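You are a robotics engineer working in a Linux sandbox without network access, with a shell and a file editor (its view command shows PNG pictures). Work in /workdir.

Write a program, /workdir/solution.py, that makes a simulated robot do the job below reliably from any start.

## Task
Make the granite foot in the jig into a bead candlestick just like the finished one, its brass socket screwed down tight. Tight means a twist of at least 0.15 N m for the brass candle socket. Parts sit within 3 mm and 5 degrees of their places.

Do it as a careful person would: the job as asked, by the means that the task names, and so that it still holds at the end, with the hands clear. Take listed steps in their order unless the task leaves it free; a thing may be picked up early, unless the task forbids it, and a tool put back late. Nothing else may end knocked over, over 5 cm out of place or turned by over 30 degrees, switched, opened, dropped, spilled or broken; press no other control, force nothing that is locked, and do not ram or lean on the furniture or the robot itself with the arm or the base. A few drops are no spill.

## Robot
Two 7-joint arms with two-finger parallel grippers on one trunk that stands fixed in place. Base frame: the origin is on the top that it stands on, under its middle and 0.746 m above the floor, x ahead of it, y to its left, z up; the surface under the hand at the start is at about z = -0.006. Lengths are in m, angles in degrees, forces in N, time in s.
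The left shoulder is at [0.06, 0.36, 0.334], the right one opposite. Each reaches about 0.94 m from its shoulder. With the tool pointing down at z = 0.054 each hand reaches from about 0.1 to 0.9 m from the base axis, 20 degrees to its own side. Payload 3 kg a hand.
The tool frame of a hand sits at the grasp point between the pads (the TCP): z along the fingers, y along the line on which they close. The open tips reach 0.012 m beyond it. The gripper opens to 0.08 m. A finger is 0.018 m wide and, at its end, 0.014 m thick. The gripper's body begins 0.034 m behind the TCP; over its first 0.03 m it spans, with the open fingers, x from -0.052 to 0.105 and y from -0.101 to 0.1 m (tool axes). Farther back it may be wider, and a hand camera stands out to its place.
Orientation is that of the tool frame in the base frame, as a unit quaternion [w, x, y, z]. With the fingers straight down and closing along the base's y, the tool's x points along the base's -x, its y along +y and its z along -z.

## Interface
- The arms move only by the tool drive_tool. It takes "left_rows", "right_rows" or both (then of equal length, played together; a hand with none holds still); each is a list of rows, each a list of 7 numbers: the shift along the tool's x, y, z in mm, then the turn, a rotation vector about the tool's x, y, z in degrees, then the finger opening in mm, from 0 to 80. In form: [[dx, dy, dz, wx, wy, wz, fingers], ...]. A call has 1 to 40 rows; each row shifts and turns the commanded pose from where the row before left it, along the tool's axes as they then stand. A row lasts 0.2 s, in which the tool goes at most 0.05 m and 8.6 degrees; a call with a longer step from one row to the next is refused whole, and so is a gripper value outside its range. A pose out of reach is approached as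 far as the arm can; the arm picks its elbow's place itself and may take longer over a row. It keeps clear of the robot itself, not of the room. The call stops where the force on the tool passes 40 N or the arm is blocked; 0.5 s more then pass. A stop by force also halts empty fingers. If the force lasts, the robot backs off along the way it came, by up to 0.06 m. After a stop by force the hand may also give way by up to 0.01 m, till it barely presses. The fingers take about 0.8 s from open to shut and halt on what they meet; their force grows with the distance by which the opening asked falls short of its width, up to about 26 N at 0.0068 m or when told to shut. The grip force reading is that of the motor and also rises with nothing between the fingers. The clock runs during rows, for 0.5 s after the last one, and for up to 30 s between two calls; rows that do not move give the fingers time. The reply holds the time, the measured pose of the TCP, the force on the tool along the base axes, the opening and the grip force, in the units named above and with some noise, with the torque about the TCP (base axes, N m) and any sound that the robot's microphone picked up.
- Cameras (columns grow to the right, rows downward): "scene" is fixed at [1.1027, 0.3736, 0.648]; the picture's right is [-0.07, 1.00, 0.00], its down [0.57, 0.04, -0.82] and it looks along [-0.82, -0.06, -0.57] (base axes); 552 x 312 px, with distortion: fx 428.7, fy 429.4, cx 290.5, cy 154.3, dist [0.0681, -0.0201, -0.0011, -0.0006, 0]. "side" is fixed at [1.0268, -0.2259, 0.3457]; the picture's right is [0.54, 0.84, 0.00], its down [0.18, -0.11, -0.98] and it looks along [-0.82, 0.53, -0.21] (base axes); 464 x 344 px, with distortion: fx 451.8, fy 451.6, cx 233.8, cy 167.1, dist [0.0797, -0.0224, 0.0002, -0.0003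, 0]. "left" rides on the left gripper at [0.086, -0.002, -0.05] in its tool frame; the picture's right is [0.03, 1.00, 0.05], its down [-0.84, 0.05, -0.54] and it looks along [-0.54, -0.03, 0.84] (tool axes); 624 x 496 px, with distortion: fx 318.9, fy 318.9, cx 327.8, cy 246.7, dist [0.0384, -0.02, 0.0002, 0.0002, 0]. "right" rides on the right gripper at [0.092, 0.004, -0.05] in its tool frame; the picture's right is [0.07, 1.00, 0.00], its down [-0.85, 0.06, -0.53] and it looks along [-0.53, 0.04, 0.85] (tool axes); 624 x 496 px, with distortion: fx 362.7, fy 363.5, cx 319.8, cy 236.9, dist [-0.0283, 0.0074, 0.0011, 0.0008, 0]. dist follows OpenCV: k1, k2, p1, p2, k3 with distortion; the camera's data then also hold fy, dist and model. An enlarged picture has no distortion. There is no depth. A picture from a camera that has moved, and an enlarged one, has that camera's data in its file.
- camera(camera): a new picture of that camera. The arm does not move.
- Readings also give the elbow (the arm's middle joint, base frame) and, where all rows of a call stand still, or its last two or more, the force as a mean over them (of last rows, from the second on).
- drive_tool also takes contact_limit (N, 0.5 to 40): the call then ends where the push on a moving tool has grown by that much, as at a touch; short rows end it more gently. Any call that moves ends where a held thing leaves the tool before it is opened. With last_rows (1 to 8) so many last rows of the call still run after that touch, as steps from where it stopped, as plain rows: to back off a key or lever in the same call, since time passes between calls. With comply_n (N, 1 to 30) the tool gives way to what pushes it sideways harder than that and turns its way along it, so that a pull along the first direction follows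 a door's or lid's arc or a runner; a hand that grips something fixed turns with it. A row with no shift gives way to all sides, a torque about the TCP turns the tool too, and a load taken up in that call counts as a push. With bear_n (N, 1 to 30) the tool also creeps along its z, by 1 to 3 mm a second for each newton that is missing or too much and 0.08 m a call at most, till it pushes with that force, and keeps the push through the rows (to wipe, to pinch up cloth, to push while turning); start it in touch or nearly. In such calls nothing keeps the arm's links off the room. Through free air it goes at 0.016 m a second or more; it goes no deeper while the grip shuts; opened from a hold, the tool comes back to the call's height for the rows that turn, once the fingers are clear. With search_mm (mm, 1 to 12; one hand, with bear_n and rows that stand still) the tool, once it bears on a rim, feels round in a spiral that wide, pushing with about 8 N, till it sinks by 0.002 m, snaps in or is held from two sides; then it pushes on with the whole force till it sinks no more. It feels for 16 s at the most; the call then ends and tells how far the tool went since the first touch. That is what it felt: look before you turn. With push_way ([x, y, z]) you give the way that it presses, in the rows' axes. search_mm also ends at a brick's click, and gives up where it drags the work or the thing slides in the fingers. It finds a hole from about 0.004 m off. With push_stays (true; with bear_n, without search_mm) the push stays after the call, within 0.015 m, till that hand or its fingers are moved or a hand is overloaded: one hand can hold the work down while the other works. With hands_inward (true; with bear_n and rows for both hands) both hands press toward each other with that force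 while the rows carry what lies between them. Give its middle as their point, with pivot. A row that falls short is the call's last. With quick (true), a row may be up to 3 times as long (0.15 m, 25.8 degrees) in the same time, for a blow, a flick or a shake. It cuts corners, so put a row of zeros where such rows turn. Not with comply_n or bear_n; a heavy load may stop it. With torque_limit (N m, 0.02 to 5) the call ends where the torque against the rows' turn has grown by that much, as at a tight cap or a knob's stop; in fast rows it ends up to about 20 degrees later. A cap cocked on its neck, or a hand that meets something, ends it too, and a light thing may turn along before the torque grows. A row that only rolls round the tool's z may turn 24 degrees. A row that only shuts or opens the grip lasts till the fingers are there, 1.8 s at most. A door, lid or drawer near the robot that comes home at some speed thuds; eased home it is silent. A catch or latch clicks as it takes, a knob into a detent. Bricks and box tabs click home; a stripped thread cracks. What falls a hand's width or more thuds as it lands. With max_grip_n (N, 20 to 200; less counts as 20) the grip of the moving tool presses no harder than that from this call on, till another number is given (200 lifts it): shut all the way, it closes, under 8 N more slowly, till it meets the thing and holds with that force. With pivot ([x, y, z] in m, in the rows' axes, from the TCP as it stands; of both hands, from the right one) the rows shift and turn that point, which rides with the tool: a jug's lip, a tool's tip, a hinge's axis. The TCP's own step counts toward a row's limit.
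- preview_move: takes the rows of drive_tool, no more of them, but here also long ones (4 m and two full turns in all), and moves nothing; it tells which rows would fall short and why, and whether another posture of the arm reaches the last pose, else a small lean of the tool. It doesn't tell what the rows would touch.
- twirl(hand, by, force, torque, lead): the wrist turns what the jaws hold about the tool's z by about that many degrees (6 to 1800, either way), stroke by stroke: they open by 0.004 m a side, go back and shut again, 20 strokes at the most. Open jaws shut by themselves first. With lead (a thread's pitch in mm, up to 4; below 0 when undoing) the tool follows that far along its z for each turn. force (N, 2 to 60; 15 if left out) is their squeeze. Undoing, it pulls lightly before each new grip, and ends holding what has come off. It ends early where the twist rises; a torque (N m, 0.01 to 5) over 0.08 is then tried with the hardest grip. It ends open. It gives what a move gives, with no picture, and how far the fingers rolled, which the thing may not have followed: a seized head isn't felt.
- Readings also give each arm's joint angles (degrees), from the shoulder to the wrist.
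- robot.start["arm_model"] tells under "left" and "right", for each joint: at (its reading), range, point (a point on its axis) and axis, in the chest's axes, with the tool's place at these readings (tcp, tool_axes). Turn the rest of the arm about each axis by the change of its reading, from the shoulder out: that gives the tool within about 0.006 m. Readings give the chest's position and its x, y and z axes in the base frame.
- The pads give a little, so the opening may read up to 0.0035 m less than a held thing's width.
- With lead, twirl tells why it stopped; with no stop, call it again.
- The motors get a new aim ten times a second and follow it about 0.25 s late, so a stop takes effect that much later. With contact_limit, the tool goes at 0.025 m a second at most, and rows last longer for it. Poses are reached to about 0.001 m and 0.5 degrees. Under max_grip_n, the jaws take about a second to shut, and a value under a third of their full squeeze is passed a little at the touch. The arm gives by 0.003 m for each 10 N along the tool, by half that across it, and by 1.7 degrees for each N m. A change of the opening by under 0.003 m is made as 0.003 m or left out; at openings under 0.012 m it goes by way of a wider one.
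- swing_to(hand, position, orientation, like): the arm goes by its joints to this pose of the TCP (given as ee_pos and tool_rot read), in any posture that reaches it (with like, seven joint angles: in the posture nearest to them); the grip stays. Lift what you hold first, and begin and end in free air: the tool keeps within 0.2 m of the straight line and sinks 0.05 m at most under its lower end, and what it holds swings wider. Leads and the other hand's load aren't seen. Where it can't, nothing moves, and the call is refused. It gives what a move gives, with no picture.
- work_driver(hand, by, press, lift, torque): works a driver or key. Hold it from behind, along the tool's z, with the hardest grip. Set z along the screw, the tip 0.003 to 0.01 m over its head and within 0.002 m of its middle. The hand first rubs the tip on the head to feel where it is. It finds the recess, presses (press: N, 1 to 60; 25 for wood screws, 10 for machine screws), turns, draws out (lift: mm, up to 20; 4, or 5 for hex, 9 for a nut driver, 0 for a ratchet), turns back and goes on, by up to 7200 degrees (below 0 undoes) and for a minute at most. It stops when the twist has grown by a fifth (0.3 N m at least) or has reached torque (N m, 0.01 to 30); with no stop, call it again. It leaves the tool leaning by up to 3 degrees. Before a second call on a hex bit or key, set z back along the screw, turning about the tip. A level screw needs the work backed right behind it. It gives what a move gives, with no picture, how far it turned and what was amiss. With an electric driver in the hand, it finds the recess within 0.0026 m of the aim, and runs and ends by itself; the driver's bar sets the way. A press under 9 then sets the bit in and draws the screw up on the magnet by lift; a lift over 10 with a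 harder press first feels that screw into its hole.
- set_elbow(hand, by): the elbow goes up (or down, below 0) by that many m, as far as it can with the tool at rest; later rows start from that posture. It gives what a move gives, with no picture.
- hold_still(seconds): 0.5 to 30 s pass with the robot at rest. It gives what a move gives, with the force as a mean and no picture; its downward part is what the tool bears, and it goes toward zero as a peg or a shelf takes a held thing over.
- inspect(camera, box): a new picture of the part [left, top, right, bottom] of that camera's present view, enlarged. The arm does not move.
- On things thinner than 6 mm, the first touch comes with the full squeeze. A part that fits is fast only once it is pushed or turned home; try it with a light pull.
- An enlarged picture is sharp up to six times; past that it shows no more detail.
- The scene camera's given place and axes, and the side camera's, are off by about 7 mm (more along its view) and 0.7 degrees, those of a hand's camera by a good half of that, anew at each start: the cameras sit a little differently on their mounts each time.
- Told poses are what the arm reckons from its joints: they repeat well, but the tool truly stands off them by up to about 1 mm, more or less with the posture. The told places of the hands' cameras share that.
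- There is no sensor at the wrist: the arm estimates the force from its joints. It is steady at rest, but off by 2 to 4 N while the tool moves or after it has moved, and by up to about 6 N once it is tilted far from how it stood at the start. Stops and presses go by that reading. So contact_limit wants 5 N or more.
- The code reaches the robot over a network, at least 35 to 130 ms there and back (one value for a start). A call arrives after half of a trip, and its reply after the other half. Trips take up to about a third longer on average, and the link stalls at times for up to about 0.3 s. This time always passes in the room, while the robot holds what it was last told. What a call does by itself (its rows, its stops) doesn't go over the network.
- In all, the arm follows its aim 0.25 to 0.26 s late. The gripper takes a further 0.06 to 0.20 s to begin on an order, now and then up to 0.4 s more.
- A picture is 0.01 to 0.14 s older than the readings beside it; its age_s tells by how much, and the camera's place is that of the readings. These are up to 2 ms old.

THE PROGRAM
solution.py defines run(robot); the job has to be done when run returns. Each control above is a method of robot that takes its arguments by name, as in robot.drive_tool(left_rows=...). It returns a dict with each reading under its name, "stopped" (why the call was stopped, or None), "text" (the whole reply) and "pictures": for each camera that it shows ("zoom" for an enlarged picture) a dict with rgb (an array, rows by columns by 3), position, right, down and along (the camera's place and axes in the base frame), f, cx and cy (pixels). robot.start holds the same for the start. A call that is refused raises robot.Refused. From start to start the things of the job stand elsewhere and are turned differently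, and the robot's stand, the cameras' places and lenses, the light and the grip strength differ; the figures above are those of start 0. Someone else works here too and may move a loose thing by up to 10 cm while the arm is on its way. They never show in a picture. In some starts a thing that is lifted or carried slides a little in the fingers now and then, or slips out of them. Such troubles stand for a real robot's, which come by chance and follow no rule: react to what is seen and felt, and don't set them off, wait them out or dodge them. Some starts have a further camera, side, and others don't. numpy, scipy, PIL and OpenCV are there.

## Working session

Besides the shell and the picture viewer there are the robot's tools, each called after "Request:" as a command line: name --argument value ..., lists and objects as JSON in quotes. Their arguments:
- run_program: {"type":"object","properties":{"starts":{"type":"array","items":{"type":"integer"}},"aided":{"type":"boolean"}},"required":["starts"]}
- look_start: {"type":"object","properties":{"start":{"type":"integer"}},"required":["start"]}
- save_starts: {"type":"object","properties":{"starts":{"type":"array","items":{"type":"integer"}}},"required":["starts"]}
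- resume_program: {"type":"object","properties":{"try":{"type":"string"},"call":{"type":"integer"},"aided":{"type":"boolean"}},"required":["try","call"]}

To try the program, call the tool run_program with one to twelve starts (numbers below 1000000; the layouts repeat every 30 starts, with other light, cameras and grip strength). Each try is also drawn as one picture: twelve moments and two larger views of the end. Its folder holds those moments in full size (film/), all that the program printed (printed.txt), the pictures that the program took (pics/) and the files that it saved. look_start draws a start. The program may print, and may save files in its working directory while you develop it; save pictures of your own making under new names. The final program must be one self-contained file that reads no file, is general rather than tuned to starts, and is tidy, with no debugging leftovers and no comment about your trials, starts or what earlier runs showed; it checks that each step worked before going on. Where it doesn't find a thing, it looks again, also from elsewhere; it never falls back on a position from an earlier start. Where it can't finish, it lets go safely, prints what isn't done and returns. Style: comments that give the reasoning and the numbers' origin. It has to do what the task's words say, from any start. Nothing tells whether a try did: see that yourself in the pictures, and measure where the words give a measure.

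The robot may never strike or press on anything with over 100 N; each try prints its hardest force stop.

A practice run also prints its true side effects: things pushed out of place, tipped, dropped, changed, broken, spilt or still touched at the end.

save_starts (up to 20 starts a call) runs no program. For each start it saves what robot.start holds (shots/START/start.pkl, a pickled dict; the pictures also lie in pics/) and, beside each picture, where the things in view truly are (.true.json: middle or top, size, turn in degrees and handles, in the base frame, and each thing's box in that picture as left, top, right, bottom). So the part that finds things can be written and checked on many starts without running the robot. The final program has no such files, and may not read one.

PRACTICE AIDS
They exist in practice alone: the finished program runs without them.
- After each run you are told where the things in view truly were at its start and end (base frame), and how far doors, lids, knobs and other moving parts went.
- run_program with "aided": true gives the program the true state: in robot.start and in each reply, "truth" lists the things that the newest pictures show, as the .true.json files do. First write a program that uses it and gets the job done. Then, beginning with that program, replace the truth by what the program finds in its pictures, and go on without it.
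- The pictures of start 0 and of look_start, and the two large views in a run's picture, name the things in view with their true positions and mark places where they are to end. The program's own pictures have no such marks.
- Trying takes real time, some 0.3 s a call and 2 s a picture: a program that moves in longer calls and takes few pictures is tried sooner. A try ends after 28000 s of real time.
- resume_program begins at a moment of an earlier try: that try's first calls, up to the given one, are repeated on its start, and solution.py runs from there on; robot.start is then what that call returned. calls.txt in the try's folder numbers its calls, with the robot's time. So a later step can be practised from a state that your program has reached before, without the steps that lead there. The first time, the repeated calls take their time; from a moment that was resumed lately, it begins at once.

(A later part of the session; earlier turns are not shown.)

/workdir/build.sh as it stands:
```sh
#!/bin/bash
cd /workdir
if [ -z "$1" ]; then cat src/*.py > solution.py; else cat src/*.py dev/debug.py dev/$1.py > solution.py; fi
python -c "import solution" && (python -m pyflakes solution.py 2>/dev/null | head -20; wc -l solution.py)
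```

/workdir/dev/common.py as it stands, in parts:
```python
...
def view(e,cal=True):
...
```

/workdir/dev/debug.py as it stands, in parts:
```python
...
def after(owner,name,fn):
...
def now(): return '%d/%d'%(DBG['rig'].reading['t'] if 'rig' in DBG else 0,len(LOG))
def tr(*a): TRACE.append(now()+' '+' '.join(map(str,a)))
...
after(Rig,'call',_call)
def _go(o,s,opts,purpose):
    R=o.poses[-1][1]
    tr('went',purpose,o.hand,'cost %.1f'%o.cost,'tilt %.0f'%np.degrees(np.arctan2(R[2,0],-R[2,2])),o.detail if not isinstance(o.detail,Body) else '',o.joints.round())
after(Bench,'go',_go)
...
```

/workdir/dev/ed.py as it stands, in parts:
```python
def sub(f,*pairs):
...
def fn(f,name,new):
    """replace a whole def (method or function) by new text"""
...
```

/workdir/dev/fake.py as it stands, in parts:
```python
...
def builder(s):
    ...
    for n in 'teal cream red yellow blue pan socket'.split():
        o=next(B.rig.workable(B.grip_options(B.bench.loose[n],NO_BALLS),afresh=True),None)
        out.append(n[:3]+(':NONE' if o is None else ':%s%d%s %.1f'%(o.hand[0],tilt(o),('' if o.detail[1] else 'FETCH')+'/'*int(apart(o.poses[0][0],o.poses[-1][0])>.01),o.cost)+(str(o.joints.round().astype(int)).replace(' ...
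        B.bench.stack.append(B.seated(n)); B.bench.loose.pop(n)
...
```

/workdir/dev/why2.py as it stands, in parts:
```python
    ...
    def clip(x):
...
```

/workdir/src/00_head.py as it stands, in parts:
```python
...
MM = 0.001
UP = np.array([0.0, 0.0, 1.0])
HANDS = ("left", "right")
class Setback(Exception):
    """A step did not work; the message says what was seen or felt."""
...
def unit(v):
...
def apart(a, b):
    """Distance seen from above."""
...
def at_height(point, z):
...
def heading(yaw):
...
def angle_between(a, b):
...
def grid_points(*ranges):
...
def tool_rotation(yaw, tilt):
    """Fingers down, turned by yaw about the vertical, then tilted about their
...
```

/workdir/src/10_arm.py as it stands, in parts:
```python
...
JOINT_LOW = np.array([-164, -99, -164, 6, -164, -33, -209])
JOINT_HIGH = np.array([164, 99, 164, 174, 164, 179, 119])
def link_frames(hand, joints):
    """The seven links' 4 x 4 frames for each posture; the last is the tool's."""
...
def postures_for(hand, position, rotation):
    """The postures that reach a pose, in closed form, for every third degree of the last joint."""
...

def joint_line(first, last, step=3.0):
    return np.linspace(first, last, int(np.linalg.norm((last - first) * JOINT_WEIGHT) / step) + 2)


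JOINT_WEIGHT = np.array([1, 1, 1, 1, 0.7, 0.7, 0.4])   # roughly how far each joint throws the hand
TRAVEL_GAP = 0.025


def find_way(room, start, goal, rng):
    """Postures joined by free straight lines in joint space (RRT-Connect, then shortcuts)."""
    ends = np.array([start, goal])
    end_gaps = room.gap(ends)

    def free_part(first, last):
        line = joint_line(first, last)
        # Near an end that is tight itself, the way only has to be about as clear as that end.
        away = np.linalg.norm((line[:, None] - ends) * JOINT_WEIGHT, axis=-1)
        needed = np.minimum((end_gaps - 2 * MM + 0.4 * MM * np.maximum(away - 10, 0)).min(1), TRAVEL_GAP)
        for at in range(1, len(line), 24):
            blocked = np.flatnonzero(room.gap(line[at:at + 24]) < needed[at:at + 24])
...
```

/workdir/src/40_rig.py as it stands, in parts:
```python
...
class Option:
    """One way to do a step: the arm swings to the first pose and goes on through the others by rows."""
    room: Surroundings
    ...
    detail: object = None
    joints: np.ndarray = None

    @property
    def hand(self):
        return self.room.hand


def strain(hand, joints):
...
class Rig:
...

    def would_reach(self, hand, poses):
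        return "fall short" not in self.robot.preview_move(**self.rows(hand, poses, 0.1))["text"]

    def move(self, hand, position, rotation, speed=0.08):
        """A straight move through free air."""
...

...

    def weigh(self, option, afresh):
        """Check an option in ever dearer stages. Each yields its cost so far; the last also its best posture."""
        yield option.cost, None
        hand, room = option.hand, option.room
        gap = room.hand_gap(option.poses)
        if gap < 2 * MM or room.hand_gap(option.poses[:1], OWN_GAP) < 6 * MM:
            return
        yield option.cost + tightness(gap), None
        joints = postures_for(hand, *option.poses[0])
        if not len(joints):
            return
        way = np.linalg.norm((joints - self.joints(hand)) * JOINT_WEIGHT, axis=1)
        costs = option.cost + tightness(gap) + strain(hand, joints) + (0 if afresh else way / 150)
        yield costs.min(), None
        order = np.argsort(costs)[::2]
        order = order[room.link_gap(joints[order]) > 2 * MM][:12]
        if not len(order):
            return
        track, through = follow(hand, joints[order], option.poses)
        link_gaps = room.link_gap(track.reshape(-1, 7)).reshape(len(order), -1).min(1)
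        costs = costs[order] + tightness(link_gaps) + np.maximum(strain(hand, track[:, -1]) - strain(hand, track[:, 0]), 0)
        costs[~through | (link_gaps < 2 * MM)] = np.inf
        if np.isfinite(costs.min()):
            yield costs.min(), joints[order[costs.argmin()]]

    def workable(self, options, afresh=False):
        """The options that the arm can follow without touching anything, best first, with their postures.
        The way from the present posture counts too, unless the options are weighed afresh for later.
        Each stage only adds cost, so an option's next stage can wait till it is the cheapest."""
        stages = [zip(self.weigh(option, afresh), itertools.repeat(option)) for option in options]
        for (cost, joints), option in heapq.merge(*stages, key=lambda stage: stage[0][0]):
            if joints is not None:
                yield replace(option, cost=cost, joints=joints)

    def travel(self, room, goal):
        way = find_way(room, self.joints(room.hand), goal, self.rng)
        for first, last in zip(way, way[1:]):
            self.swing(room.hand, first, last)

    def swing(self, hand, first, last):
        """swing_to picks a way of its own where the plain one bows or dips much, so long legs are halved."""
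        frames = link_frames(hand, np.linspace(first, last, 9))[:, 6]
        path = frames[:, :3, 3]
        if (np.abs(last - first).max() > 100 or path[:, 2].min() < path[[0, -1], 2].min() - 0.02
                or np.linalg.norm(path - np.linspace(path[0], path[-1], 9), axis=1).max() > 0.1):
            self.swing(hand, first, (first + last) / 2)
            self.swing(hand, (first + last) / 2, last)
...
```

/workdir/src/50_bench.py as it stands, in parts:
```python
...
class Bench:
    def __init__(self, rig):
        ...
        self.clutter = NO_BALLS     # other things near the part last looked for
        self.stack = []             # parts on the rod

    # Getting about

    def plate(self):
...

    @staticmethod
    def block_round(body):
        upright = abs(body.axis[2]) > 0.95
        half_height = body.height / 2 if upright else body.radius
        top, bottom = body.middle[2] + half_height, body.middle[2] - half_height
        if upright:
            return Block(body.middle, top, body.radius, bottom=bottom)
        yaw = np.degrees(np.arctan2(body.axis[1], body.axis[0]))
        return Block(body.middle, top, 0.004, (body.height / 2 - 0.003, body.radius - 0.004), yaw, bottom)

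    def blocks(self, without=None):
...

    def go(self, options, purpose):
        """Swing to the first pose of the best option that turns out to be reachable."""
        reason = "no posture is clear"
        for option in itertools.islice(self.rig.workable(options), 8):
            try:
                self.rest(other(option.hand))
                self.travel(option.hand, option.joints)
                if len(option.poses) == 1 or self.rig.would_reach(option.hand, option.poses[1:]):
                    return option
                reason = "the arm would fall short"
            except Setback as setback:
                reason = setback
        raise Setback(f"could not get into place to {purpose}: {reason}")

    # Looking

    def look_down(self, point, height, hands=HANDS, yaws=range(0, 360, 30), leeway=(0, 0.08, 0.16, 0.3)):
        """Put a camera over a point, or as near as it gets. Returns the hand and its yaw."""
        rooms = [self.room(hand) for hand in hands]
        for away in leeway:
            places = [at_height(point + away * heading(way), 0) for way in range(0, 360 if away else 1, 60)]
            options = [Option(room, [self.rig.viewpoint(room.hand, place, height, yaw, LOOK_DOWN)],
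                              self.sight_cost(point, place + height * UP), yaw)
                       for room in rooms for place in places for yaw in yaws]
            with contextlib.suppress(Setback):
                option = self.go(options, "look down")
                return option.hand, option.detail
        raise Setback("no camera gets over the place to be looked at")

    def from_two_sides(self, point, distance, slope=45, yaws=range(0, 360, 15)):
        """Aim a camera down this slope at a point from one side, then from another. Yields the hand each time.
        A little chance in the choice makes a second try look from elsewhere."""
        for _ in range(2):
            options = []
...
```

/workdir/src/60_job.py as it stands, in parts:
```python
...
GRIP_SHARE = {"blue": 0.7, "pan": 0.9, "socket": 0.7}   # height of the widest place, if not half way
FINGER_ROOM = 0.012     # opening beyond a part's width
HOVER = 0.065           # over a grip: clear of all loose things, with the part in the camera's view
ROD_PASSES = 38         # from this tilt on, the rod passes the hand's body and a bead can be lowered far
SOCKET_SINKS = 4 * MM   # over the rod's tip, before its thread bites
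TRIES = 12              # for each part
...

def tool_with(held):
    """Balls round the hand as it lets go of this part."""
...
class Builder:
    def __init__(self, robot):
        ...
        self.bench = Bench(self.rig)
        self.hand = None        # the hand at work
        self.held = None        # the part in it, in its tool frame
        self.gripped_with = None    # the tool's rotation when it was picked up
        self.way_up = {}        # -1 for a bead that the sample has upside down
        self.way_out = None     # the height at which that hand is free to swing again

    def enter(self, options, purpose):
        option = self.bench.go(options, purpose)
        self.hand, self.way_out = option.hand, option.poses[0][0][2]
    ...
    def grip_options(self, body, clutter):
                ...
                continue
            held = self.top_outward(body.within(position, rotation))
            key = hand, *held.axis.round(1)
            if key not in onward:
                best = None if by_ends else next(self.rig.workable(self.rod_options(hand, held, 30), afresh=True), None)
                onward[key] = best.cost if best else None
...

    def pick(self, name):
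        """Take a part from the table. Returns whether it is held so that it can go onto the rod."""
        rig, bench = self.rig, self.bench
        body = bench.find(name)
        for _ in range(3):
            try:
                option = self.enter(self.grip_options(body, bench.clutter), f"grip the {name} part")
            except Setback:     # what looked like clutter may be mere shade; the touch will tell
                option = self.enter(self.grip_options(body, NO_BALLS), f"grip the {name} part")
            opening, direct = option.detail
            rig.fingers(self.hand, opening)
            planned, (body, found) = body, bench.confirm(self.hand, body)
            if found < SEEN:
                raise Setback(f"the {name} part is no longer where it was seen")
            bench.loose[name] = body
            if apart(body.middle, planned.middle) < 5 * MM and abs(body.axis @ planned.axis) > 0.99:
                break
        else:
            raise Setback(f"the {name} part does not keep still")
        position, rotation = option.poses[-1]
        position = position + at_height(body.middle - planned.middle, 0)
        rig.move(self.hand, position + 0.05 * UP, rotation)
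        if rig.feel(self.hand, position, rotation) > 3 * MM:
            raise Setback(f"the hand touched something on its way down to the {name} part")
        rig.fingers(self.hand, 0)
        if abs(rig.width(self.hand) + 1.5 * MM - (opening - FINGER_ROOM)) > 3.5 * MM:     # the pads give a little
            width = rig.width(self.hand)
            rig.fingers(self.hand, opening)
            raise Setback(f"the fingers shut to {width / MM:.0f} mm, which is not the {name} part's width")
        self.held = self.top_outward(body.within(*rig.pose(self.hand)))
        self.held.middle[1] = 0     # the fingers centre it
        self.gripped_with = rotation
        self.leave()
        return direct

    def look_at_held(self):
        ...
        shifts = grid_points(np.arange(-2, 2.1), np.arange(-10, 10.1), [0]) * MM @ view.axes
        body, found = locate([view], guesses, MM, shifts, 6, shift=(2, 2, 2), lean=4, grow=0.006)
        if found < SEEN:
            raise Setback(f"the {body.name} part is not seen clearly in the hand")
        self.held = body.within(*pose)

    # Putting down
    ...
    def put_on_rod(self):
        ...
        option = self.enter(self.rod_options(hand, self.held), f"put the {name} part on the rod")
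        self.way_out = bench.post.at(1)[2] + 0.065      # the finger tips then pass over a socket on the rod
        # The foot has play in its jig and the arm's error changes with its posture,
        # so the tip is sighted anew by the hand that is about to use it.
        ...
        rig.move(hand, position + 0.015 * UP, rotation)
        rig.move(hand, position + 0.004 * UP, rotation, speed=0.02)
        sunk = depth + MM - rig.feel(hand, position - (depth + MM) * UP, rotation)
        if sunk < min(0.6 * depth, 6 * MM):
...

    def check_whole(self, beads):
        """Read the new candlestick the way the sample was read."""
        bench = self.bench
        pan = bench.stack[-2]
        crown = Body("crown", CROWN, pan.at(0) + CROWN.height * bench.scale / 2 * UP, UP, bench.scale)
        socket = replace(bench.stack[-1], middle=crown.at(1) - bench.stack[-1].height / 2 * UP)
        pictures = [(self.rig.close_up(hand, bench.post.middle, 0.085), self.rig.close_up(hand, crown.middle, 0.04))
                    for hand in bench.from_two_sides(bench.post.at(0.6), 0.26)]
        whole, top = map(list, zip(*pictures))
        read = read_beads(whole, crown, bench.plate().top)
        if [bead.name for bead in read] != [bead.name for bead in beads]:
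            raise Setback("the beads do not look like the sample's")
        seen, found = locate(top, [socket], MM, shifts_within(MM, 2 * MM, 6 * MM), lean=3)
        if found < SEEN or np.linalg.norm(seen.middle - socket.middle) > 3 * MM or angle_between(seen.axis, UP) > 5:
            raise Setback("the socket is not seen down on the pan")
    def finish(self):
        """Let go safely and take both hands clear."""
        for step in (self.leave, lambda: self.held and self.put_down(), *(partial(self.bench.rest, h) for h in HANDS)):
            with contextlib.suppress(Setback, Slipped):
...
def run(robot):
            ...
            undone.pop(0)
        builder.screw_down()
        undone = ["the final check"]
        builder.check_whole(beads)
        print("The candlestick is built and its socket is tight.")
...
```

```bash
cd /workdir/dev; python - <<'EOF'
from ed import *
# --- ways
sub('10','''def joint_line(first, last, step=3.0):
    return np.linspace(first, last, int(np.linalg.norm((last - first) * JOINT_WEIGHT) / step) + 2)


JOINT_WEIGHT = np.array([1, 1, 1, 1, 0.7, 0.7, 0.4])   # roughly how far each joint throws the hand
TRAVEL_GAP = 0.025
''','''JOINT_WEIGHT = np.array([1, 1, 1, 1, 0.7, 0.7, 0.4])   # roughly how far each joint throws the hand
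ALIKE = 20              # postures nearer than this are much the same
TRAVEL_GAP = 0.025


def joint_distance(a, b):
    return np.linalg.norm((a - b) * JOINT_WEIGHT, axis=-1)


def ordinary_posture(rng):
    """A random one with the elbow up and the fingers about down. Swings to odd postures often go astray."""
    joints = rng.uniform([-140, -35, -30, 70, -40, -35, -180], [140, 40, 30, 150, 40, 35, 90])
    joints[5] += 180 - joints[1] - joints[3]
    return joints
''')
fn('10','find_way','''
def find_way(room, start, goal, shunned, rng):
    """Postures joined by free straight lines in joint space (RRT-Connect, then shortcuts)."""
    ends = np.array([start, goal])
    end_gaps = room.gap(ends)

    def free_part(first, last):
        line = np.linspace(first, last, int(joint_distance(first, last) / 3) + 2)
        # Near an end that is tight itself, the way only has to be about as clear as that end.
        away = joint_distance(line[:, None], ends)
        needed = np.minimum((end_gaps - 2 * MM + 0.4 * MM * np.maximum(away - 10, 0)).min(1), TRAVEL_GAP)
        for posture in shunned:
            needed[joint_distance(line, posture) < min(ALIKE, 0.7 * joint_distance(ends, posture).min())] = np.inf
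        for at in range(1, len(line), 24):
            blocked = np.flatnonzero(room.gap(line[at:at + 24]) < needed[at:at + 24])
            if len(blocked):
                return line[max(at + blocked[0] - 2, 0)], False
        return last, True

    def grow(tree, target):
        branch = min(tree, key=lambda way: joint_distance(way[-1], target))
        reached, arrived = free_part(branch[-1], target)
        tree.append(branch + [reached])
        return reached, arrived

    trees = [[[start]], [[goal]]]
    joined = grow(trees[0], goal)[1]
    for attempt in range(300):
        if joined:
            break
        side = attempt % 2
        target = ordinary_posture(rng) if attempt % 3 else ends[side] + rng.normal(0, 15, 7) / JOINT_WEIGHT
        reached, _ = grow(trees[side], np.clip(target, JOINT_LOW + 12, JOINT_HIGH - 12))
        joined = grow(trees[1 - side], reached)[1]
    if not joined:
        raise Setback(f"there is no free way for the {room.hand} arm")
    way = trees[0][-1] + trees[1][-1][-2::-1]
    for _ in range(3):
        points = [point for a, b in zip(way, way[1:]) for point in np.linspace(a, b, 3, endpoint=False)] + way[-1:]
        way = [points.pop()]
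        while points:
            index = next((i for i in range(len(points) - 1) if free_part(way[-1], points[i])[1]), len(points) - 1)
            way.append(points[index])
            del points[index:]
    return way[::-1]


def short_legs(hand, way):
    """The ends of a way's legs, halved where they bow or dip much: there swing_to would pick a way of its own."""
    for first, last in zip(way, way[1:]):
        path = link_frames(hand, np.linspace(first, last, 9))[:, 6, :3, 3]
        if (np.abs(last - first).max() > 100 or path[:, 2].min() < path[[0, -1], 2].min() - 0.02
                or np.linalg.norm(path - np.linspace(path[0], path[-1], 9), axis=1).max() > 0.1):
            yield from short_legs(hand, [first, (first + last) / 2, last])
        else:
            yield last
''')
fn('40','travel','''
    def travel(self, room, goal):
        """Swing along a free way. A leg that is refused or ends in another posture is shunned from then on."""
        hand, shunned = room.hand, []
        while len(shunned) < 4 and all(joint_distance(posture, goal) > 1 for posture in shunned):
            way = find_way(room, self.joints(hand), goal, shunned, self.rng)
            missed = next((posture for posture in short_legs(hand, way) if not self.swing(hand, posture)), None)
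            if missed is None:
                return
            shunned.append(missed)
        raise Setback(f"the {hand} arm would not swing there")
''')
fn('40','swing','''
    def swing(self, hand, joints):
        """Returns whether the arm got to this posture."""
        tool = link_frames(hand, joints)[0, 6]
        quaternion = np.roll(Rotation.from_matrix(tool[:3, :3]).as_quat(), 1)
        try:
            stopped = self.call("swing_to", hand=hand, position=tool[:3, 3].tolist(),
                                orientation=quaternion.tolist(), like=joints.tolist())
        except Setback:
            return False
        if stopped:
            raise Setback(f"the {hand} arm was stopped on its way: {stopped}")
        return joint_distance(self.joints(hand), joints) < ALIKE
''')
fn('40','would_reach','''
    def can_follow(self, room, poses):
        """Whether rows get through these poses from the posture that the arm really has now."""
        track, _ = follow(room.hand, self.joints(room.hand), poses)
        return (room.link_gap(track[0]).min() > 2 * MM - ELBOW_DOUBT
                and "fall short" not in self.robot.preview_move(**self.rows(room.hand, poses, 1.0))["text"])
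''')
sub('40','''    """One way to do a step: the arm swings to the first pose and goes on through the others by rows."""''',
'''    """One way to do a step: the arm gets to the first pose and goes on through the others by rows.
    Where that pose is too hemmed in for a swing, the hand comes down to it from a height above."""''',
'''    joints: np.ndarray = None

    @property
    def hand(self):
        return self.room.hand
''','''    above: float = 0.0
    joints: np.ndarray = None   # where the swing ends

    @property
    def hand(self):
        return self.room.hand

    def whole_way(self):
        position, rotation = self.poses[0]
        return line(position + self.above * UP, position, rotation)[:-1] * (self.above > 0) + self.poses


def line(first, last, rotation):
    """Poses along a straight way, near enough together for the clearance checks."""
    count = int(np.linalg.norm(last - first) / 0.02) + 2
    return [(position, rotation) for position in np.linspace(first, last, count)]
''',"def move(self, hand, position, rotation, speed=0.08):","def move(self, hand, position, rotation, speed=0.05):")
fn('60','line','')
fn('40','weigh','''
    def weigh(self, option, afresh):
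        """Check an option in ever dearer stages. Each yields it with its cost so far; the last with its posture."""
        yield option
        hand, room, (position, rotation) = option.hand, option.room, option.poses[0]
        heights = (0, 0.04, 0.08, 0.12, 0.16) if len(option.poses) > 1 else (0,)
        if room.hand_gap(option.poses) < 2 * MM:
            return
        for above in heights:
            if room.hand_gap([(position + above * UP, rotation)], OWN_GAP) > 0.012:
                break
        else:
            return
        poses = replace(option, above=above).whole_way()
        gap = room.hand_gap(poses)
        if gap < 2 * MM:
            return
        yield (option := replace(option, above=above, cost=option.cost + tightness(gap) + 5 * above))

        joints = postures_for(hand, *poses[0])
        if not len(joints):
            return
        costs = option.cost + strain(hand, joints) + (0 if afresh else joint_distance(joints, self.joints(hand)) / 150)
        yield replace(option, cost=costs.min())

        order = np.argsort(costs)[::2]
        order = order[room.link_gap(joints[order]) > 2 * MM][:12]
        if not len(order):
            return
        track, through = follow(hand, joints[order], poses)
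        gaps = room.link_gap(track.reshape(-1, 7)).reshape(len(order), -1).min(1)
        costs = costs[order] + tightness(gaps) + np.maximum(strain(hand, track[:, -1]) - strain(hand, track[:, 0]), 0)
        costs[~through | (gaps < 2 * MM)] = np.inf
        if np.isfinite(costs.min()):
            yield replace(option, cost=costs.min(), joints=joints[order[costs.argmin()]])
''')
fn('40','workable','''
    def workable(self, options, afresh=False):
        """The options that the arm can follow without touching anything, best first, with their postures.
        The way from the present posture counts too, unless the options are weighed afresh for later.
        A stage only adds cost, so an option's next stage can wait till it is the cheapest."""
        stages = heapq.merge(*(self.weigh(option, afresh) for option in options), key=lambda option: option.cost)
        return (option for option in stages if option.joints is not None)
''')
fn('50','go','''
    def go(self, options, purpose):
        """Get to the first pose of the best option that turns out to be reachable."""
        self.leave()
        reason, failed = "no posture is clear", []
        untried = (option for option in self.rig.workable(options)
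                   if all(joint_distance(option.joints, joints) > ALIKE for joints in failed))
        for option in itertools.islice(untried, 8):
            try:
                self.rest(other(option.hand))
                self.travel(option.hand, option.joints)
                if len(option.poses) == 1 or self.rig.can_follow(option.room, option.whole_way()[1:]):
                    break
                reason = "the arm would not get through"
            except Setback as setback:
                reason = setback
            failed.append(option.joints)
        else:
            raise Setback(f"could not get into place to {purpose}: {reason}")
        self.hand, (position, rotation) = option.hand, option.poses[0]
        self.way_out = [position, position + option.above * UP]
        if option.above and self.rig.feel(option.hand, position, rotation) > 3 * MM:
            raise Setback(f"the hand touched something on its way to {purpose}")
        return option

    def leave(self):
        """Back up the way the hand came, till it is free to swing."""
        while self.way_out:
            position, rotation = self.rig.pose(self.hand)
            goal = self.way_out.pop(0)
            if goal[2] > position[2] + 2 * MM:
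                self.rig.move(self.hand, goal, rotation, speed=0.035)
''')
sub('50','''        self.stack = []             # parts on the rod
''','''        self.stack = []             # parts on the rod
        self.hand = None            # the hand at work
        self.way_out = []           # the places by which it gets free again
''')
fn('60','enter',''); fn('60','leave','')
sub('60','''        self.hand = None        # the hand at work
        self.held = None        # the part in it, in its tool frame
''','''        self.held = None        # the part in the hand, in its tool frame
''','''        self.way_out = None     # the height at which that hand is free to swing again
''','''
    @property
    def hand(self):
        return self.bench.hand
''',"self.enter(","bench.go(","(self.leave, ","(self.bench.leave, ","                self.leave()\n                if self.held is None","                self.bench.leave()\n                if self.held is None","self.leave()","bench.leave()",
'''        self.way_out = bench.post.at(1)[2] + 0.065      # the finger tips then pass over a socket on the rod
''','')
EOF
grep -n "way_out\|leave" ../src/60_job.py
```

```text
120:        bench.leave()
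174:        bench.leave()
252:        bench.leave()
270:        """Get one part onto the rod, starting again from wherever a setback leaves it."""
274:                self.bench.leave()
330:        bench.leave()
350:        for step in (self.bench.leave, lambda: self.held and self.put_down(), *(partial(self.bench.rest, h) for h in HANDS)):
```

```bash
cd /workdir/dev; python - <<'EOF'
from ed import *
fn('50','leave','''
    def leave(self):
        """Back up the way the hand came, till it is free to swing."""
        while self.way_out:
            (position, rotation), goal = self.rig.pose(self.hand), self.way_out.pop(0)
            try:
                if goal[2] > position[2] + 2 * MM:
                    self.rig.move(self.hand, goal, rotation, speed=0.035)
            except Slipped:     # that ends a move early
                self.way_out.insert(0, goal)
                raise
''')
fn('60','grip_options','''
    def grip_option(self, body, rooms, yaw, tilt, slant, higher):
        """The way down to a part with this turn of the hand, or None if the pads would not hold it.
        A way that slants gets under the mast's bracket, and a higher grip over the jig's plate."""
        rotation = tool_rotation(yaw, tilt)
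        across = abs(body.axis @ rotation[:, 1])
        by_ends = across > 0.98
        widest = body.at(0.5 if by_ends else GRIP_SHARE.get(body.name, 0.5))
        position = widest - rotation @ PAD_MIDDLE
        tips = np.abs(rotation[2]) @ [0.009, 0, 0.012]
        position[2] = max(position[2], self.bench.level_at(body.middle) + tips + 1.5 * MM) + higher
        if (across < 0.2 or by_ends) and position[2] - tips < widest[2] - 2.5 * MM:
            return Option(rooms[int(by_ends)], line(position + HOVER * (UP + slant * heading(yaw)), position, rotation),
                          1.5 * abs(slant) + 500 * higher + 5 * min(across, 1 - across))

    def grip_options(self, body, clutter):
        """Ways to grip a lying or standing part. Each is priced with the way onto the rod that it allows;
        one that allows none only serves to fetch the part to a better place."""
        lie = np.degrees(np.arctan2(body.axis[1], body.axis[0]))
        for hand in HANDS:
            rooms = [self.bench.room(hand, np.vstack([hand_balls(width + FINGER_ROOM), [*PAD_MIDDLE, 0.01]]),
                                     body.name, clutter) for width in (2 * body.radius, body.height)]
            # In a crowd only a narrow range of grips is clear, so more are tried round the roomiest ones.
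            grips = grid_points(lie + np.arange(0, 360, 15), GRIP_TILTS, (0, -0.8, 0.8), (0, 4 * MM))
            tried = []
            for spread in (1, 0.7, 0.5, 0.3):
                for grip in grips:
                    if option := self.grip_option(body, rooms, *grip):
                        tried.append((option.room.hand_gap(option.poses), grip, option))
                tried.sort(key=lambda entry: -entry[0])
                grips = np.array([grip for _, grip, _ in tried[:30] * 5]).reshape(-1, 4)
                grips = np.clip(grips + spread * self.rig.rng.normal(0, [8, 8, 0.4, 2 * MM], grips.shape),
                                [-np.inf, -28, -1.2, 0], [np.inf, 52, 1.2, 8 * MM])
            onward = {}
            for gap, _, option in tried:
                if gap < 0:
                    break
                held = self.as_gripped(body, *option.poses[-1])
                key = tuple(held.axis.round(1))
                if key not in onward:
                    ways = [] if held.axis[1] else self.rod_options(hand, held, 30)
                    onward[key] = next(self.rig.workable(ways, afresh=True), None)
                direct = onward[key] is not None
                yield replace(option, cost=option.cost + (onward[key].cost if direct else 10), detail=direct)
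''')
fn('60','top_outward','''
    @staticmethod
    def as_gripped(body, position, rotation):
        """A part in the tool frame once the pads have centred and squared it.
        A bead that is the same both ways has its top at whichever end is handier."""
        held = body.within(position, rotation)
        axis = unit(held.axis * ([0, 1, 0] if abs(held.axis[1]) > 0.7 else [1, 0, 1]))
        flip = held.name in SAME_BOTH_WAYS and axis @ [0.2, 0, -1] < 0
        return replace(held, middle=held.middle * [1, 0, 1], axis=-axis if flip else axis)
''')
fn('60','tool_with','''
def width_of(held):
    return held.height if abs(held.axis[1]) > 0.7 else 2 * held.radius


def tool_with(held):
    """Balls round the hand as it lets go of this part."""
    return hand_balls(width_of(held) + FINGER_ROOM)
''')
fn('60','pick','''
    def pick(self, name):
        """Take a part from the table. Returns whether it is held so that it can go onto the rod."""
        rig, bench = self.rig, self.bench
        body = bench.find(name)
        for _ in range(3):
            try:
                option = bench.go(self.grip_options(body, bench.clutter), f"grip the {name} part")
            except Setback:     # what looked like clutter may be mere shade; the touch will tell
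                option = bench.go(self.grip_options(body, NO_BALLS), f"grip the {name} part")
            width = width_of(self.as_gripped(body, *option.poses[-1]))
            rig.fingers(self.hand, width + FINGER_ROOM)
            planned, (body, found) = body, bench.confirm(self.hand, body)
            if found < SEEN:
                raise Setback(f"the {name} part is no longer where it was seen")
            bench.loose[name] = body
            if apart(body.middle, planned.middle) < 5 * MM and abs(body.axis @ planned.axis) > 0.99:
                break
        else:
            raise Setback(f"the {name} part does not keep still")
        off = at_height(body.middle - planned.middle, 0)
        (hover, _), (position, rotation) = option.poses[0], option.poses[-1]
        rig.move(self.hand, hover + off, rotation)
        if rig.feel(self.hand, position + off, rotation) > 3 * MM:
            raise Setback(f"the hand touched something on its way down to the {name} part")
        rig.fingers(self.hand, 0)
        shut = rig.width(self.hand)
        if abs(shut + 1.5 * MM - width) > 3.5 * MM:     # the pads give a little
            rig.fingers(self.hand, width + FINGER_ROOM)
            raise Setback(f"the fingers shut to {shut / MM:.0f} mm, which is not the {name} part's width")
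        self.held, self.gripped_with = self.as_gripped(body, *rig.pose(self.hand)), rotation
        bench.leave()
        return option.detail
''')
sub('60','''FINGER_ROOM = 0.012 ''','''GRIP_TILTS = (45, 38, 25, 12, 0, -12, -24)  # beyond these the hand nears the table; from 38 on the rod passes it
FINGER_ROOM = 0.012 ''','''ROD_PASSES = 38         # from this tilt on, the rod passes the hand's body and a bead can be lowered far
''','',
'''        body, found = locate([view], guesses, MM, shifts, 6, shift=(2, 2, 2), lean=4, grow=0.006)
        if found < SEEN:
            raise Setback(f"the {body.name} part is not seen clearly in the hand")
        self.held = body.within(*pose)
''','''
        def evidence(fit):
            """A ball's outline fits at any tip; only the true one also accounts for the rim of the bore."""
            edges = view.shows(fit[0].outline(view)[0]).sum()
            return fit[1] * np.sqrt(edges) * (1 - angle_between(fit[0].axis, body.axis) / 200)

        seen, found = max((locate([view], [guess], MM, shifts, 2, shift=(2, 2, 2), lean=4, grow=0.006)
                           for guess in guesses), key=evidence)
        if found < SEEN:
            raise Setback(f"the {body.name} part is not seen clearly in the hand")
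        self.held = seen.within(*pose)
''','''        rig.move(hand, position + 0.004 * UP, rotation, speed=0.02)
''','''        bench.way_out.insert(0, at_height(position, thread.middle[2] + 0.07))   # over a socket on the rod
        rig.move(hand, position + 0.004 * UP, rotation, speed=0.02)
''')
fn('60','check_whole','''
    def check_whole(self, beads):
        """Read the new candlestick the way the sample was read, and see that the socket is down on the pan."""
        bench = self.bench
        pan, socket = bench.stack[-2:]
        crown = Body("crown", CROWN, pan.at(0) + CROWN.height * bench.scale / 2 * UP, UP, bench.scale)
        if [bead.name for bead in bench.read_candlestick(crown, bench.plate().top)] != [bead.name for bead in beads]:
            raise Setback("the beads do not look like the sample's")
        socket = replace(socket, middle=crown.at(1) - socket.height / 2 * UP)
        views = [self.rig.close_up(hand, crown.middle, 0.04) for hand in bench.from_two_sides(crown.middle, 0.24)]
        seen, found = locate(views, [socket], MM, shifts_within(MM, 2 * MM, 6 * MM), lean=3)
        if found < SEEN or np.linalg.norm(seen.middle - socket.middle) > 3 * MM or angle_between(seen.axis, UP) > 5:
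            raise Setback("the socket is not seen down on the pan")
''')
sub('60',"        builder.screw_down()\n","        persist(builder.screw_down)\n","builder.check_whole(beads)","persist(builder.check_whole, beads)")
s=open('fake.py').read().replace("o.detail[1]","o.detail").replace(">.01),o.cost)",">.01)+'^'*int(o.above>0),o.cost)"); open('fake.py','w').write(s)
s=open('debug.py').read()
s=s.replace("def _go(o,s,opts,purpose):","""def _sw(r,s,h,j):
    if not r: tr('!! missed swing',h,j.round(),'now',s.joints(h).round())
after(Rig,'swing',_sw)
def _go(o,s,opts,purpose):""").replace("o.joints.round())","o.joints.round(),'gap %.1f'%(o.room.hand_gap(o.poses)*1e3),'above %.2f'%o.above if o.above else '')")
open('debug.py','w').write(s)
EOF
(python fake.py "[2,4,11,13,0]" > /tmp/a.txt &  python fake.py "[18,1,25,29,17]" > /tmp/b.txt; wait; cat /tmp/a.txt /tmp/b.txt)
```

```text
2 tea:l45 4.6 cre:r15/^ 9.8 red:l38^ 2.1 yel:r38 0.6 blu:r25 0.1 pan:r25 0.1 soc:l0 2.6 60s
4 tea:l50 2.4 cre:l45 3.3 red:l38 0.4 yel:r38 0.6 blu:r38 0.7[ 86 26  1 128 92 27 46] pan:l45 0.9 soc:r50FETCH 11.2 61s
11 tea:l28/ 2.0 cre:r52/ 2.1 red:l45 0.5 yel:r31 0.5 blu:r38 0.5 pan:r25 0.2 soc:l0/^ 6.3 62s
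13 tea:l38 0.8 cre:l-9/ 8.2 red:r29 0.4 yel:r47 1.2 blu:r25 0.2 pan:l25 0.3 soc:l-12FETCH 10.1 65s
0 tea:r38 1.8 cre:l45 1.0 red:l45 2.0 yel:l38 0.7 blu:l41 0.7 pan:l45 0.5 soc:r-21/ 8.3 63s
18 tea:r45 1.0 cre:r41 0.8 red:r38 0.3 yel:l38 0.9 blu:l38 0.3 pan:l45 1.0 soc:l-21FETCH/ 14.3 66s
1 tea:l45 1.4 cre:l49 1.0 red:l45 0.6 yel:l45 1.2 blu:l45 1.1 pan:l45 0.6 soc:r-12FETCH 10.1 62s
25 tea:r38 1.7 cre:l38 1.5[ 90 27  2 123 134 11 34] red:r38 0.4 yel:l-28 4.0[ 24  45  62 129 -34  63 -137] blu:l25 0.2 pan:l25 0.1 soc:l0FETCH 10.0 67s
29 tea:l38 0.7 cre:l43/ 4.5 red:r38 0.6 yel:r19 0.9 blu:l12 0.3 pan:l25 0.1 soc:l-24 1.3 60s
17 tea:l52/ 3.5 cre:l12 10.4[ 34  23 -76 164 -144 -21  88] red:l38 0.6 yel:l47/ 4.8[103 62 -75 166 53 81 -56] blu:l38 1.9[-143  34  38 157 -144 -20 -158] pan:l25 0.4 soc:l3 8.8[-120  23  67 153 -46  27  97] 71s
```

```bash
cd /workdir/dev; python - <<'EOF'
from ed import *
sub('60','''GRIP_TILTS = (45, 38, 25, 12, 0, -12, -24)  # beyond these the hand nears the table; from 38 on the rod passes it
''','''GRIP_TILTS = (48, 40, 24, 12, 0, -12, -24)  # from 40 on the rod passes the hand; a little further out the table is near
''','''[np.inf, 52, 1.2, 8 * MM])
''','''[np.inf, 52, 1.2, 8 * MM])
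                grips[:, 1] = np.round(grips[:, 1] / 4) * 4
''',"key = tuple(held.axis.round(1))","key = round(np.degrees(np.arctan2(*held.axis[::2])) / 4), held.axis[1]")
EOF
python - <<'EOF'
from fake import *
B,T=builder(9); b=B.bench
for n in 'teal cream red yellow blue pan'.split():
    body=b.loose[n]; r=[]
    for t in range(24,53,4):
        o=B.grip_option(body,[None,None],0,t,0,0)
        if o is None: r.append(None); continue
        h=B.as_gripped(body,*o.poses[-1]); r.append(round(1e3*B.way_down(h,B.onto_tip(h,0))))
    seat=B.seated(n); print(n,r,'needed',round(1e3*(b.post.at(1)-seat.at(0))[2])); b.stack.append(seat)
EOF
cd ..; ./build.sh full
```

```text
teal [41, 48, 113, 115, 108, 110, 111, 111] needed 124
cream [40, 47, 99, 99, 99, 99, 99, 99] needed 99
red [42, 48, 80, 80, 80, 80, 80, 80] needed 80
yellow [40, 47, 53, 53, 53, 53, 53, 53] needed 53
blue [32, 32, 32, 32, 32, 32, 32, 32] needed 32
pan [11, 11, 11, 11, 11, 11, 11, 11] needed 11
2034 solution.py
```

Request:
run_program --starts '[32,34,41,47]' --aided true

```text
start 32: the program ran to its end; ended at 870 s after 574 calls; force stops 0; side effects: none; picture: runs/023_start32/film.png
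truly, at the start (base frame, m): teal clay bead middle [0.12, -0.167, 0.013], turned 72.0 degrees; cream clay bead middle [0.111, 0.001, 0.01], turned -92.0 degrees; red clay bead middle [0.123, -0.056, 0.015], turned 139.0 degrees; yellow clay bead middle [0.327, -0.139, 0.011], turned 143.0 degrees; blue clay bead middle [0.155, 0.147, 0.011], turned -7.0 degrees; enamel drip pan middle [0.378, 0.129, 0.005], turned 158.0 degrees; brass candle socket middle [0.209, -0.098, 0.015], turned 51.0 degrees; swift leaflet middle [0.505, -0.595, 0.122], turned 50.0 degrees; sample sign middle [0.224, -0.366, 0.019], turned 132.0 degrees; purple clay bead middle [0.423, -0.12, 0.013], turned -165.0 degrees; green clay bead middle [0.411, -0.01, 0.015], turned 139.0 degrees
truly, at the end (base frame, m): teal clay bead middle [0.22, 0.026, 0.05], turned 24.0 degrees; cream clay bead middle [0.22, 0.026, 0.074], turned -71.0 degrees; red clay bead middle [0.22, 0.026, 0.1], turned 144.0 degrees; yellow clay bead middle [0.22, 0.026, 0.126], turned 112.0 degrees; blue clay bead middle [0.22, 0.026, 0.149], turned -20.0 degrees; enamel drip pan middle [0.22, 0.026, 0.167], turned 160.0 degrees; brass candle socket middle [0.272, -0.189, 0.013], turned -163.0 degrees
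Setback: the socket part stopped 2.0 mm past the rod's tip.
Setback: the socket part stopped 1.7 mm past the rod's tip.
Setback: the socket part stopped 2.2 mm past the rod's tip.
Setback: the socket part is no longer where it was seen.
Stopped because the socket part would not go on. Not done: socket, tightening.
real 953 cpu 302 870/295

start 34: the program ran to its end; ended at 289 s after 126 calls; force stops 0; side effects: none; picture: runs/023_start34/film.png
truly, at the start (base frame, m): teal clay bead middle [0.193, -0.091, 0.004], turned 70.0 degrees; cream clay bead middle [0.047, -0.078, 0.002], turned 180.0 degrees; red clay bead middle [0.243, -0.054, 0.006], turned 99.0 degrees; yellow clay bead middle [0.222, 0.048, 0.003], turned -118.0 degrees; blue clay bead middle [0.068, 0.199, 0.002], turned -21.0 degrees; enamel drip pan middle [-0.076, -0.122, -0.003], turned 123.0 degrees; brass candle socket middle [0.06, 0.075, 0.006], turned 72.0 degrees; letter e block middle [0.578, 0.346, 0.003], turned 51.0 degrees; letter y block middle [0.525, 0.399, 0.003], turned 44.0 degrees; letter d block middle [0.67, 0.361, 0.004], turned 33.0 degrees; letter h block middle [0.575, 0.447, 0.003], turned 39.0 degrees; letter s block middle [0.522, 0.501, 0.007], turned -137.0 degrees; letter o block middle [0.468, 0.465, 0.003], turned 45.0 degrees; letter a block middle [0.645, 0.502, 0.004], turned 40.0 degrees; letter d block middle [0.581, 0.579, 0.004], turned -110.0 degrees; letter d block middle [0.451, 0.59, 0.004], turned 39.0 degrees
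truly, at the end (base frame, m): teal clay bead middle [0.193, -0.091, 0.004], turned 70.0 degrees; cream clay bead middle [0.047, -0.078, 0.002], turned 180.0 degrees; red clay bead middle [0.243, -0.054, 0.006], turned 99.0 degrees; yellow clay bead middle [0.222, 0.048, 0.003], turned -118.0 degrees; blue clay bead middle [0.068, 0.199, 0.002], turned -21.0 degrees; enamel drip pan middle [-0.076, -0.122, -0.003], turned 123.0 degrees; brass candle socket middle [0.06, 0.075, 0.006], turned 72.0 degrees
Trying again, because could not get into place to look from the side: there is no free way for the right arm.
Trying again, because could not get into place to look from the side: there is no free way for the right arm.
Trying again, because could not get into place to look from the side: there is no free way for the left arm.
Trying again, because could not get into place to look from the side: there is no free way for the left arm.
Stopped because could not get into place to look from the side: there is no free way for the right arm. Not done: the beads, pan, socket, tightening.
real 331 cpu 119 289/49

start 41: the program ran to its end; ended at 859 s after 444 calls; force stops 0; side effects: none; picture: runs/023_start41/film.png
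truly, at the start (base frame, m): teal clay bead middle [0.089, -0.067, 0.006], turned 65.0 degrees; cream clay bead middle [0.061, 0.064, 0.003], turned -180.0 degrees; red clay bead middle [0.04, -0.088, 0.008], turned 62.0 degrees; yellow clay bead middle [0.361, -0.195, 0.004], turned -118.0 degrees; blue clay bead middle [0.215, 0.095, 0.004], turned 171.0 degrees; enamel drip pan middle [0.251, 0.234, -0.001], turned -153.0 degrees; brass candle socket middle [0.446, 0.039, 0.007], turned -125.0 degrees; finished candlestick middle [0.543, 0.061, 0.089], turned -79.0 degrees; sample sign middle [0.395, 0.247, 0.013], turned -61.0 degrees; letter d block middle [0.486, -0.538, 0.005], turned -49.0 degrees; letter o block middle [0.42, -0.513, 0.011], turned 68.0 degrees
truly, at the end (base frame, m): teal clay bead middle [0.224, 0.001, 0.041], turned 26.0 degrees; cream clay bead middle [0.223, 0.001, 0.064], turned -176.0 degrees; red clay bead middle [0.224, 0.002, 0.089], turned 47.0 degrees; yellow clay bead middle [0.223, 0.001, 0.114], turned -16.0 degrees; blue clay bead middle [0.223, 0.001, 0.137], turned 145.0 degrees; enamel drip pan middle [0.223, 0.001, 0.153], turned 97.0 degrees; brass candle socket middle [0.223, 0.001, 0.169], turned 96.0 degrees
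Setback: the yellow part is no longer where it was seen.
Setback: the pan part is no longer where it was seen.
Trying again, because not every bead of the candlestick is clear.
The candlestick is built and its socket is tight.
real 1009 cpu 231 859/173

start 47: the program ran to its end; ended at 737 s after 395 calls; force stops 0; side effects: none; picture: runs/023_start47/film.png
truly, at the start (base frame, m): teal clay bead middle [0.211, 0.302, 0.012], turned -148.0 degrees; cream clay bead middle [0.184, 0.474, 0.008], turned 117.0 degrees; red clay bead middle [0.476, 0.668, 0.013], turned 160.0 degrees; yellow clay bead middle [0.18, 0.402, 0.009], turned 9.0 degrees; blue clay bead middle [0.197, 0.548, 0.009], turned 7.0 degrees; enamel drip pan middle [0.428, 0.414, 0.004], turned -132.0 degrees; brass candle socket middle [0.35, 0.63, 0.013], turned 109.0 degrees; letter o block middle [0.352, -0.068, 0.016], turned 89.0 degrees; green clay bead middle [0.225, 0.655, 0.013], turned -46.0 degrees; purple clay bead middle [0.284, 0.797, 0.012], turned -89.0 degrees; letter d block middle [0.428, -0.157, 0.009], turned -99.0 degrees; letter y block middle [0.278, -0.028, 0.009], turned -108.0 degrees; letter s block middle [0.34, -0.151, 0.019], turned -101.0 degrees
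truly, at the end (base frame, m): teal clay bead middle [0.312, 0.494, 0.049], turned -165.0 degrees; cream clay bead middle [0.312, 0.495, 0.074], turned 93.0 degrees; red clay bead middle [0.313, 0.495, 0.1], turned 85.0 degrees; yellow clay bead middle [0.313, 0.495, 0.127], turned 54.0 degrees; blue clay bead middle [0.313, 0.495, 0.151], turned -32.0 degrees; enamel drip pan middle [0.313, 0.495, 0.168], turned -66.0 degrees; brass candle socket middle [0.312, 0.495, 0.185], turned -168.0 degrees
The candlestick is built and its socket is tight.
real 844 cpu 177 736/154
```

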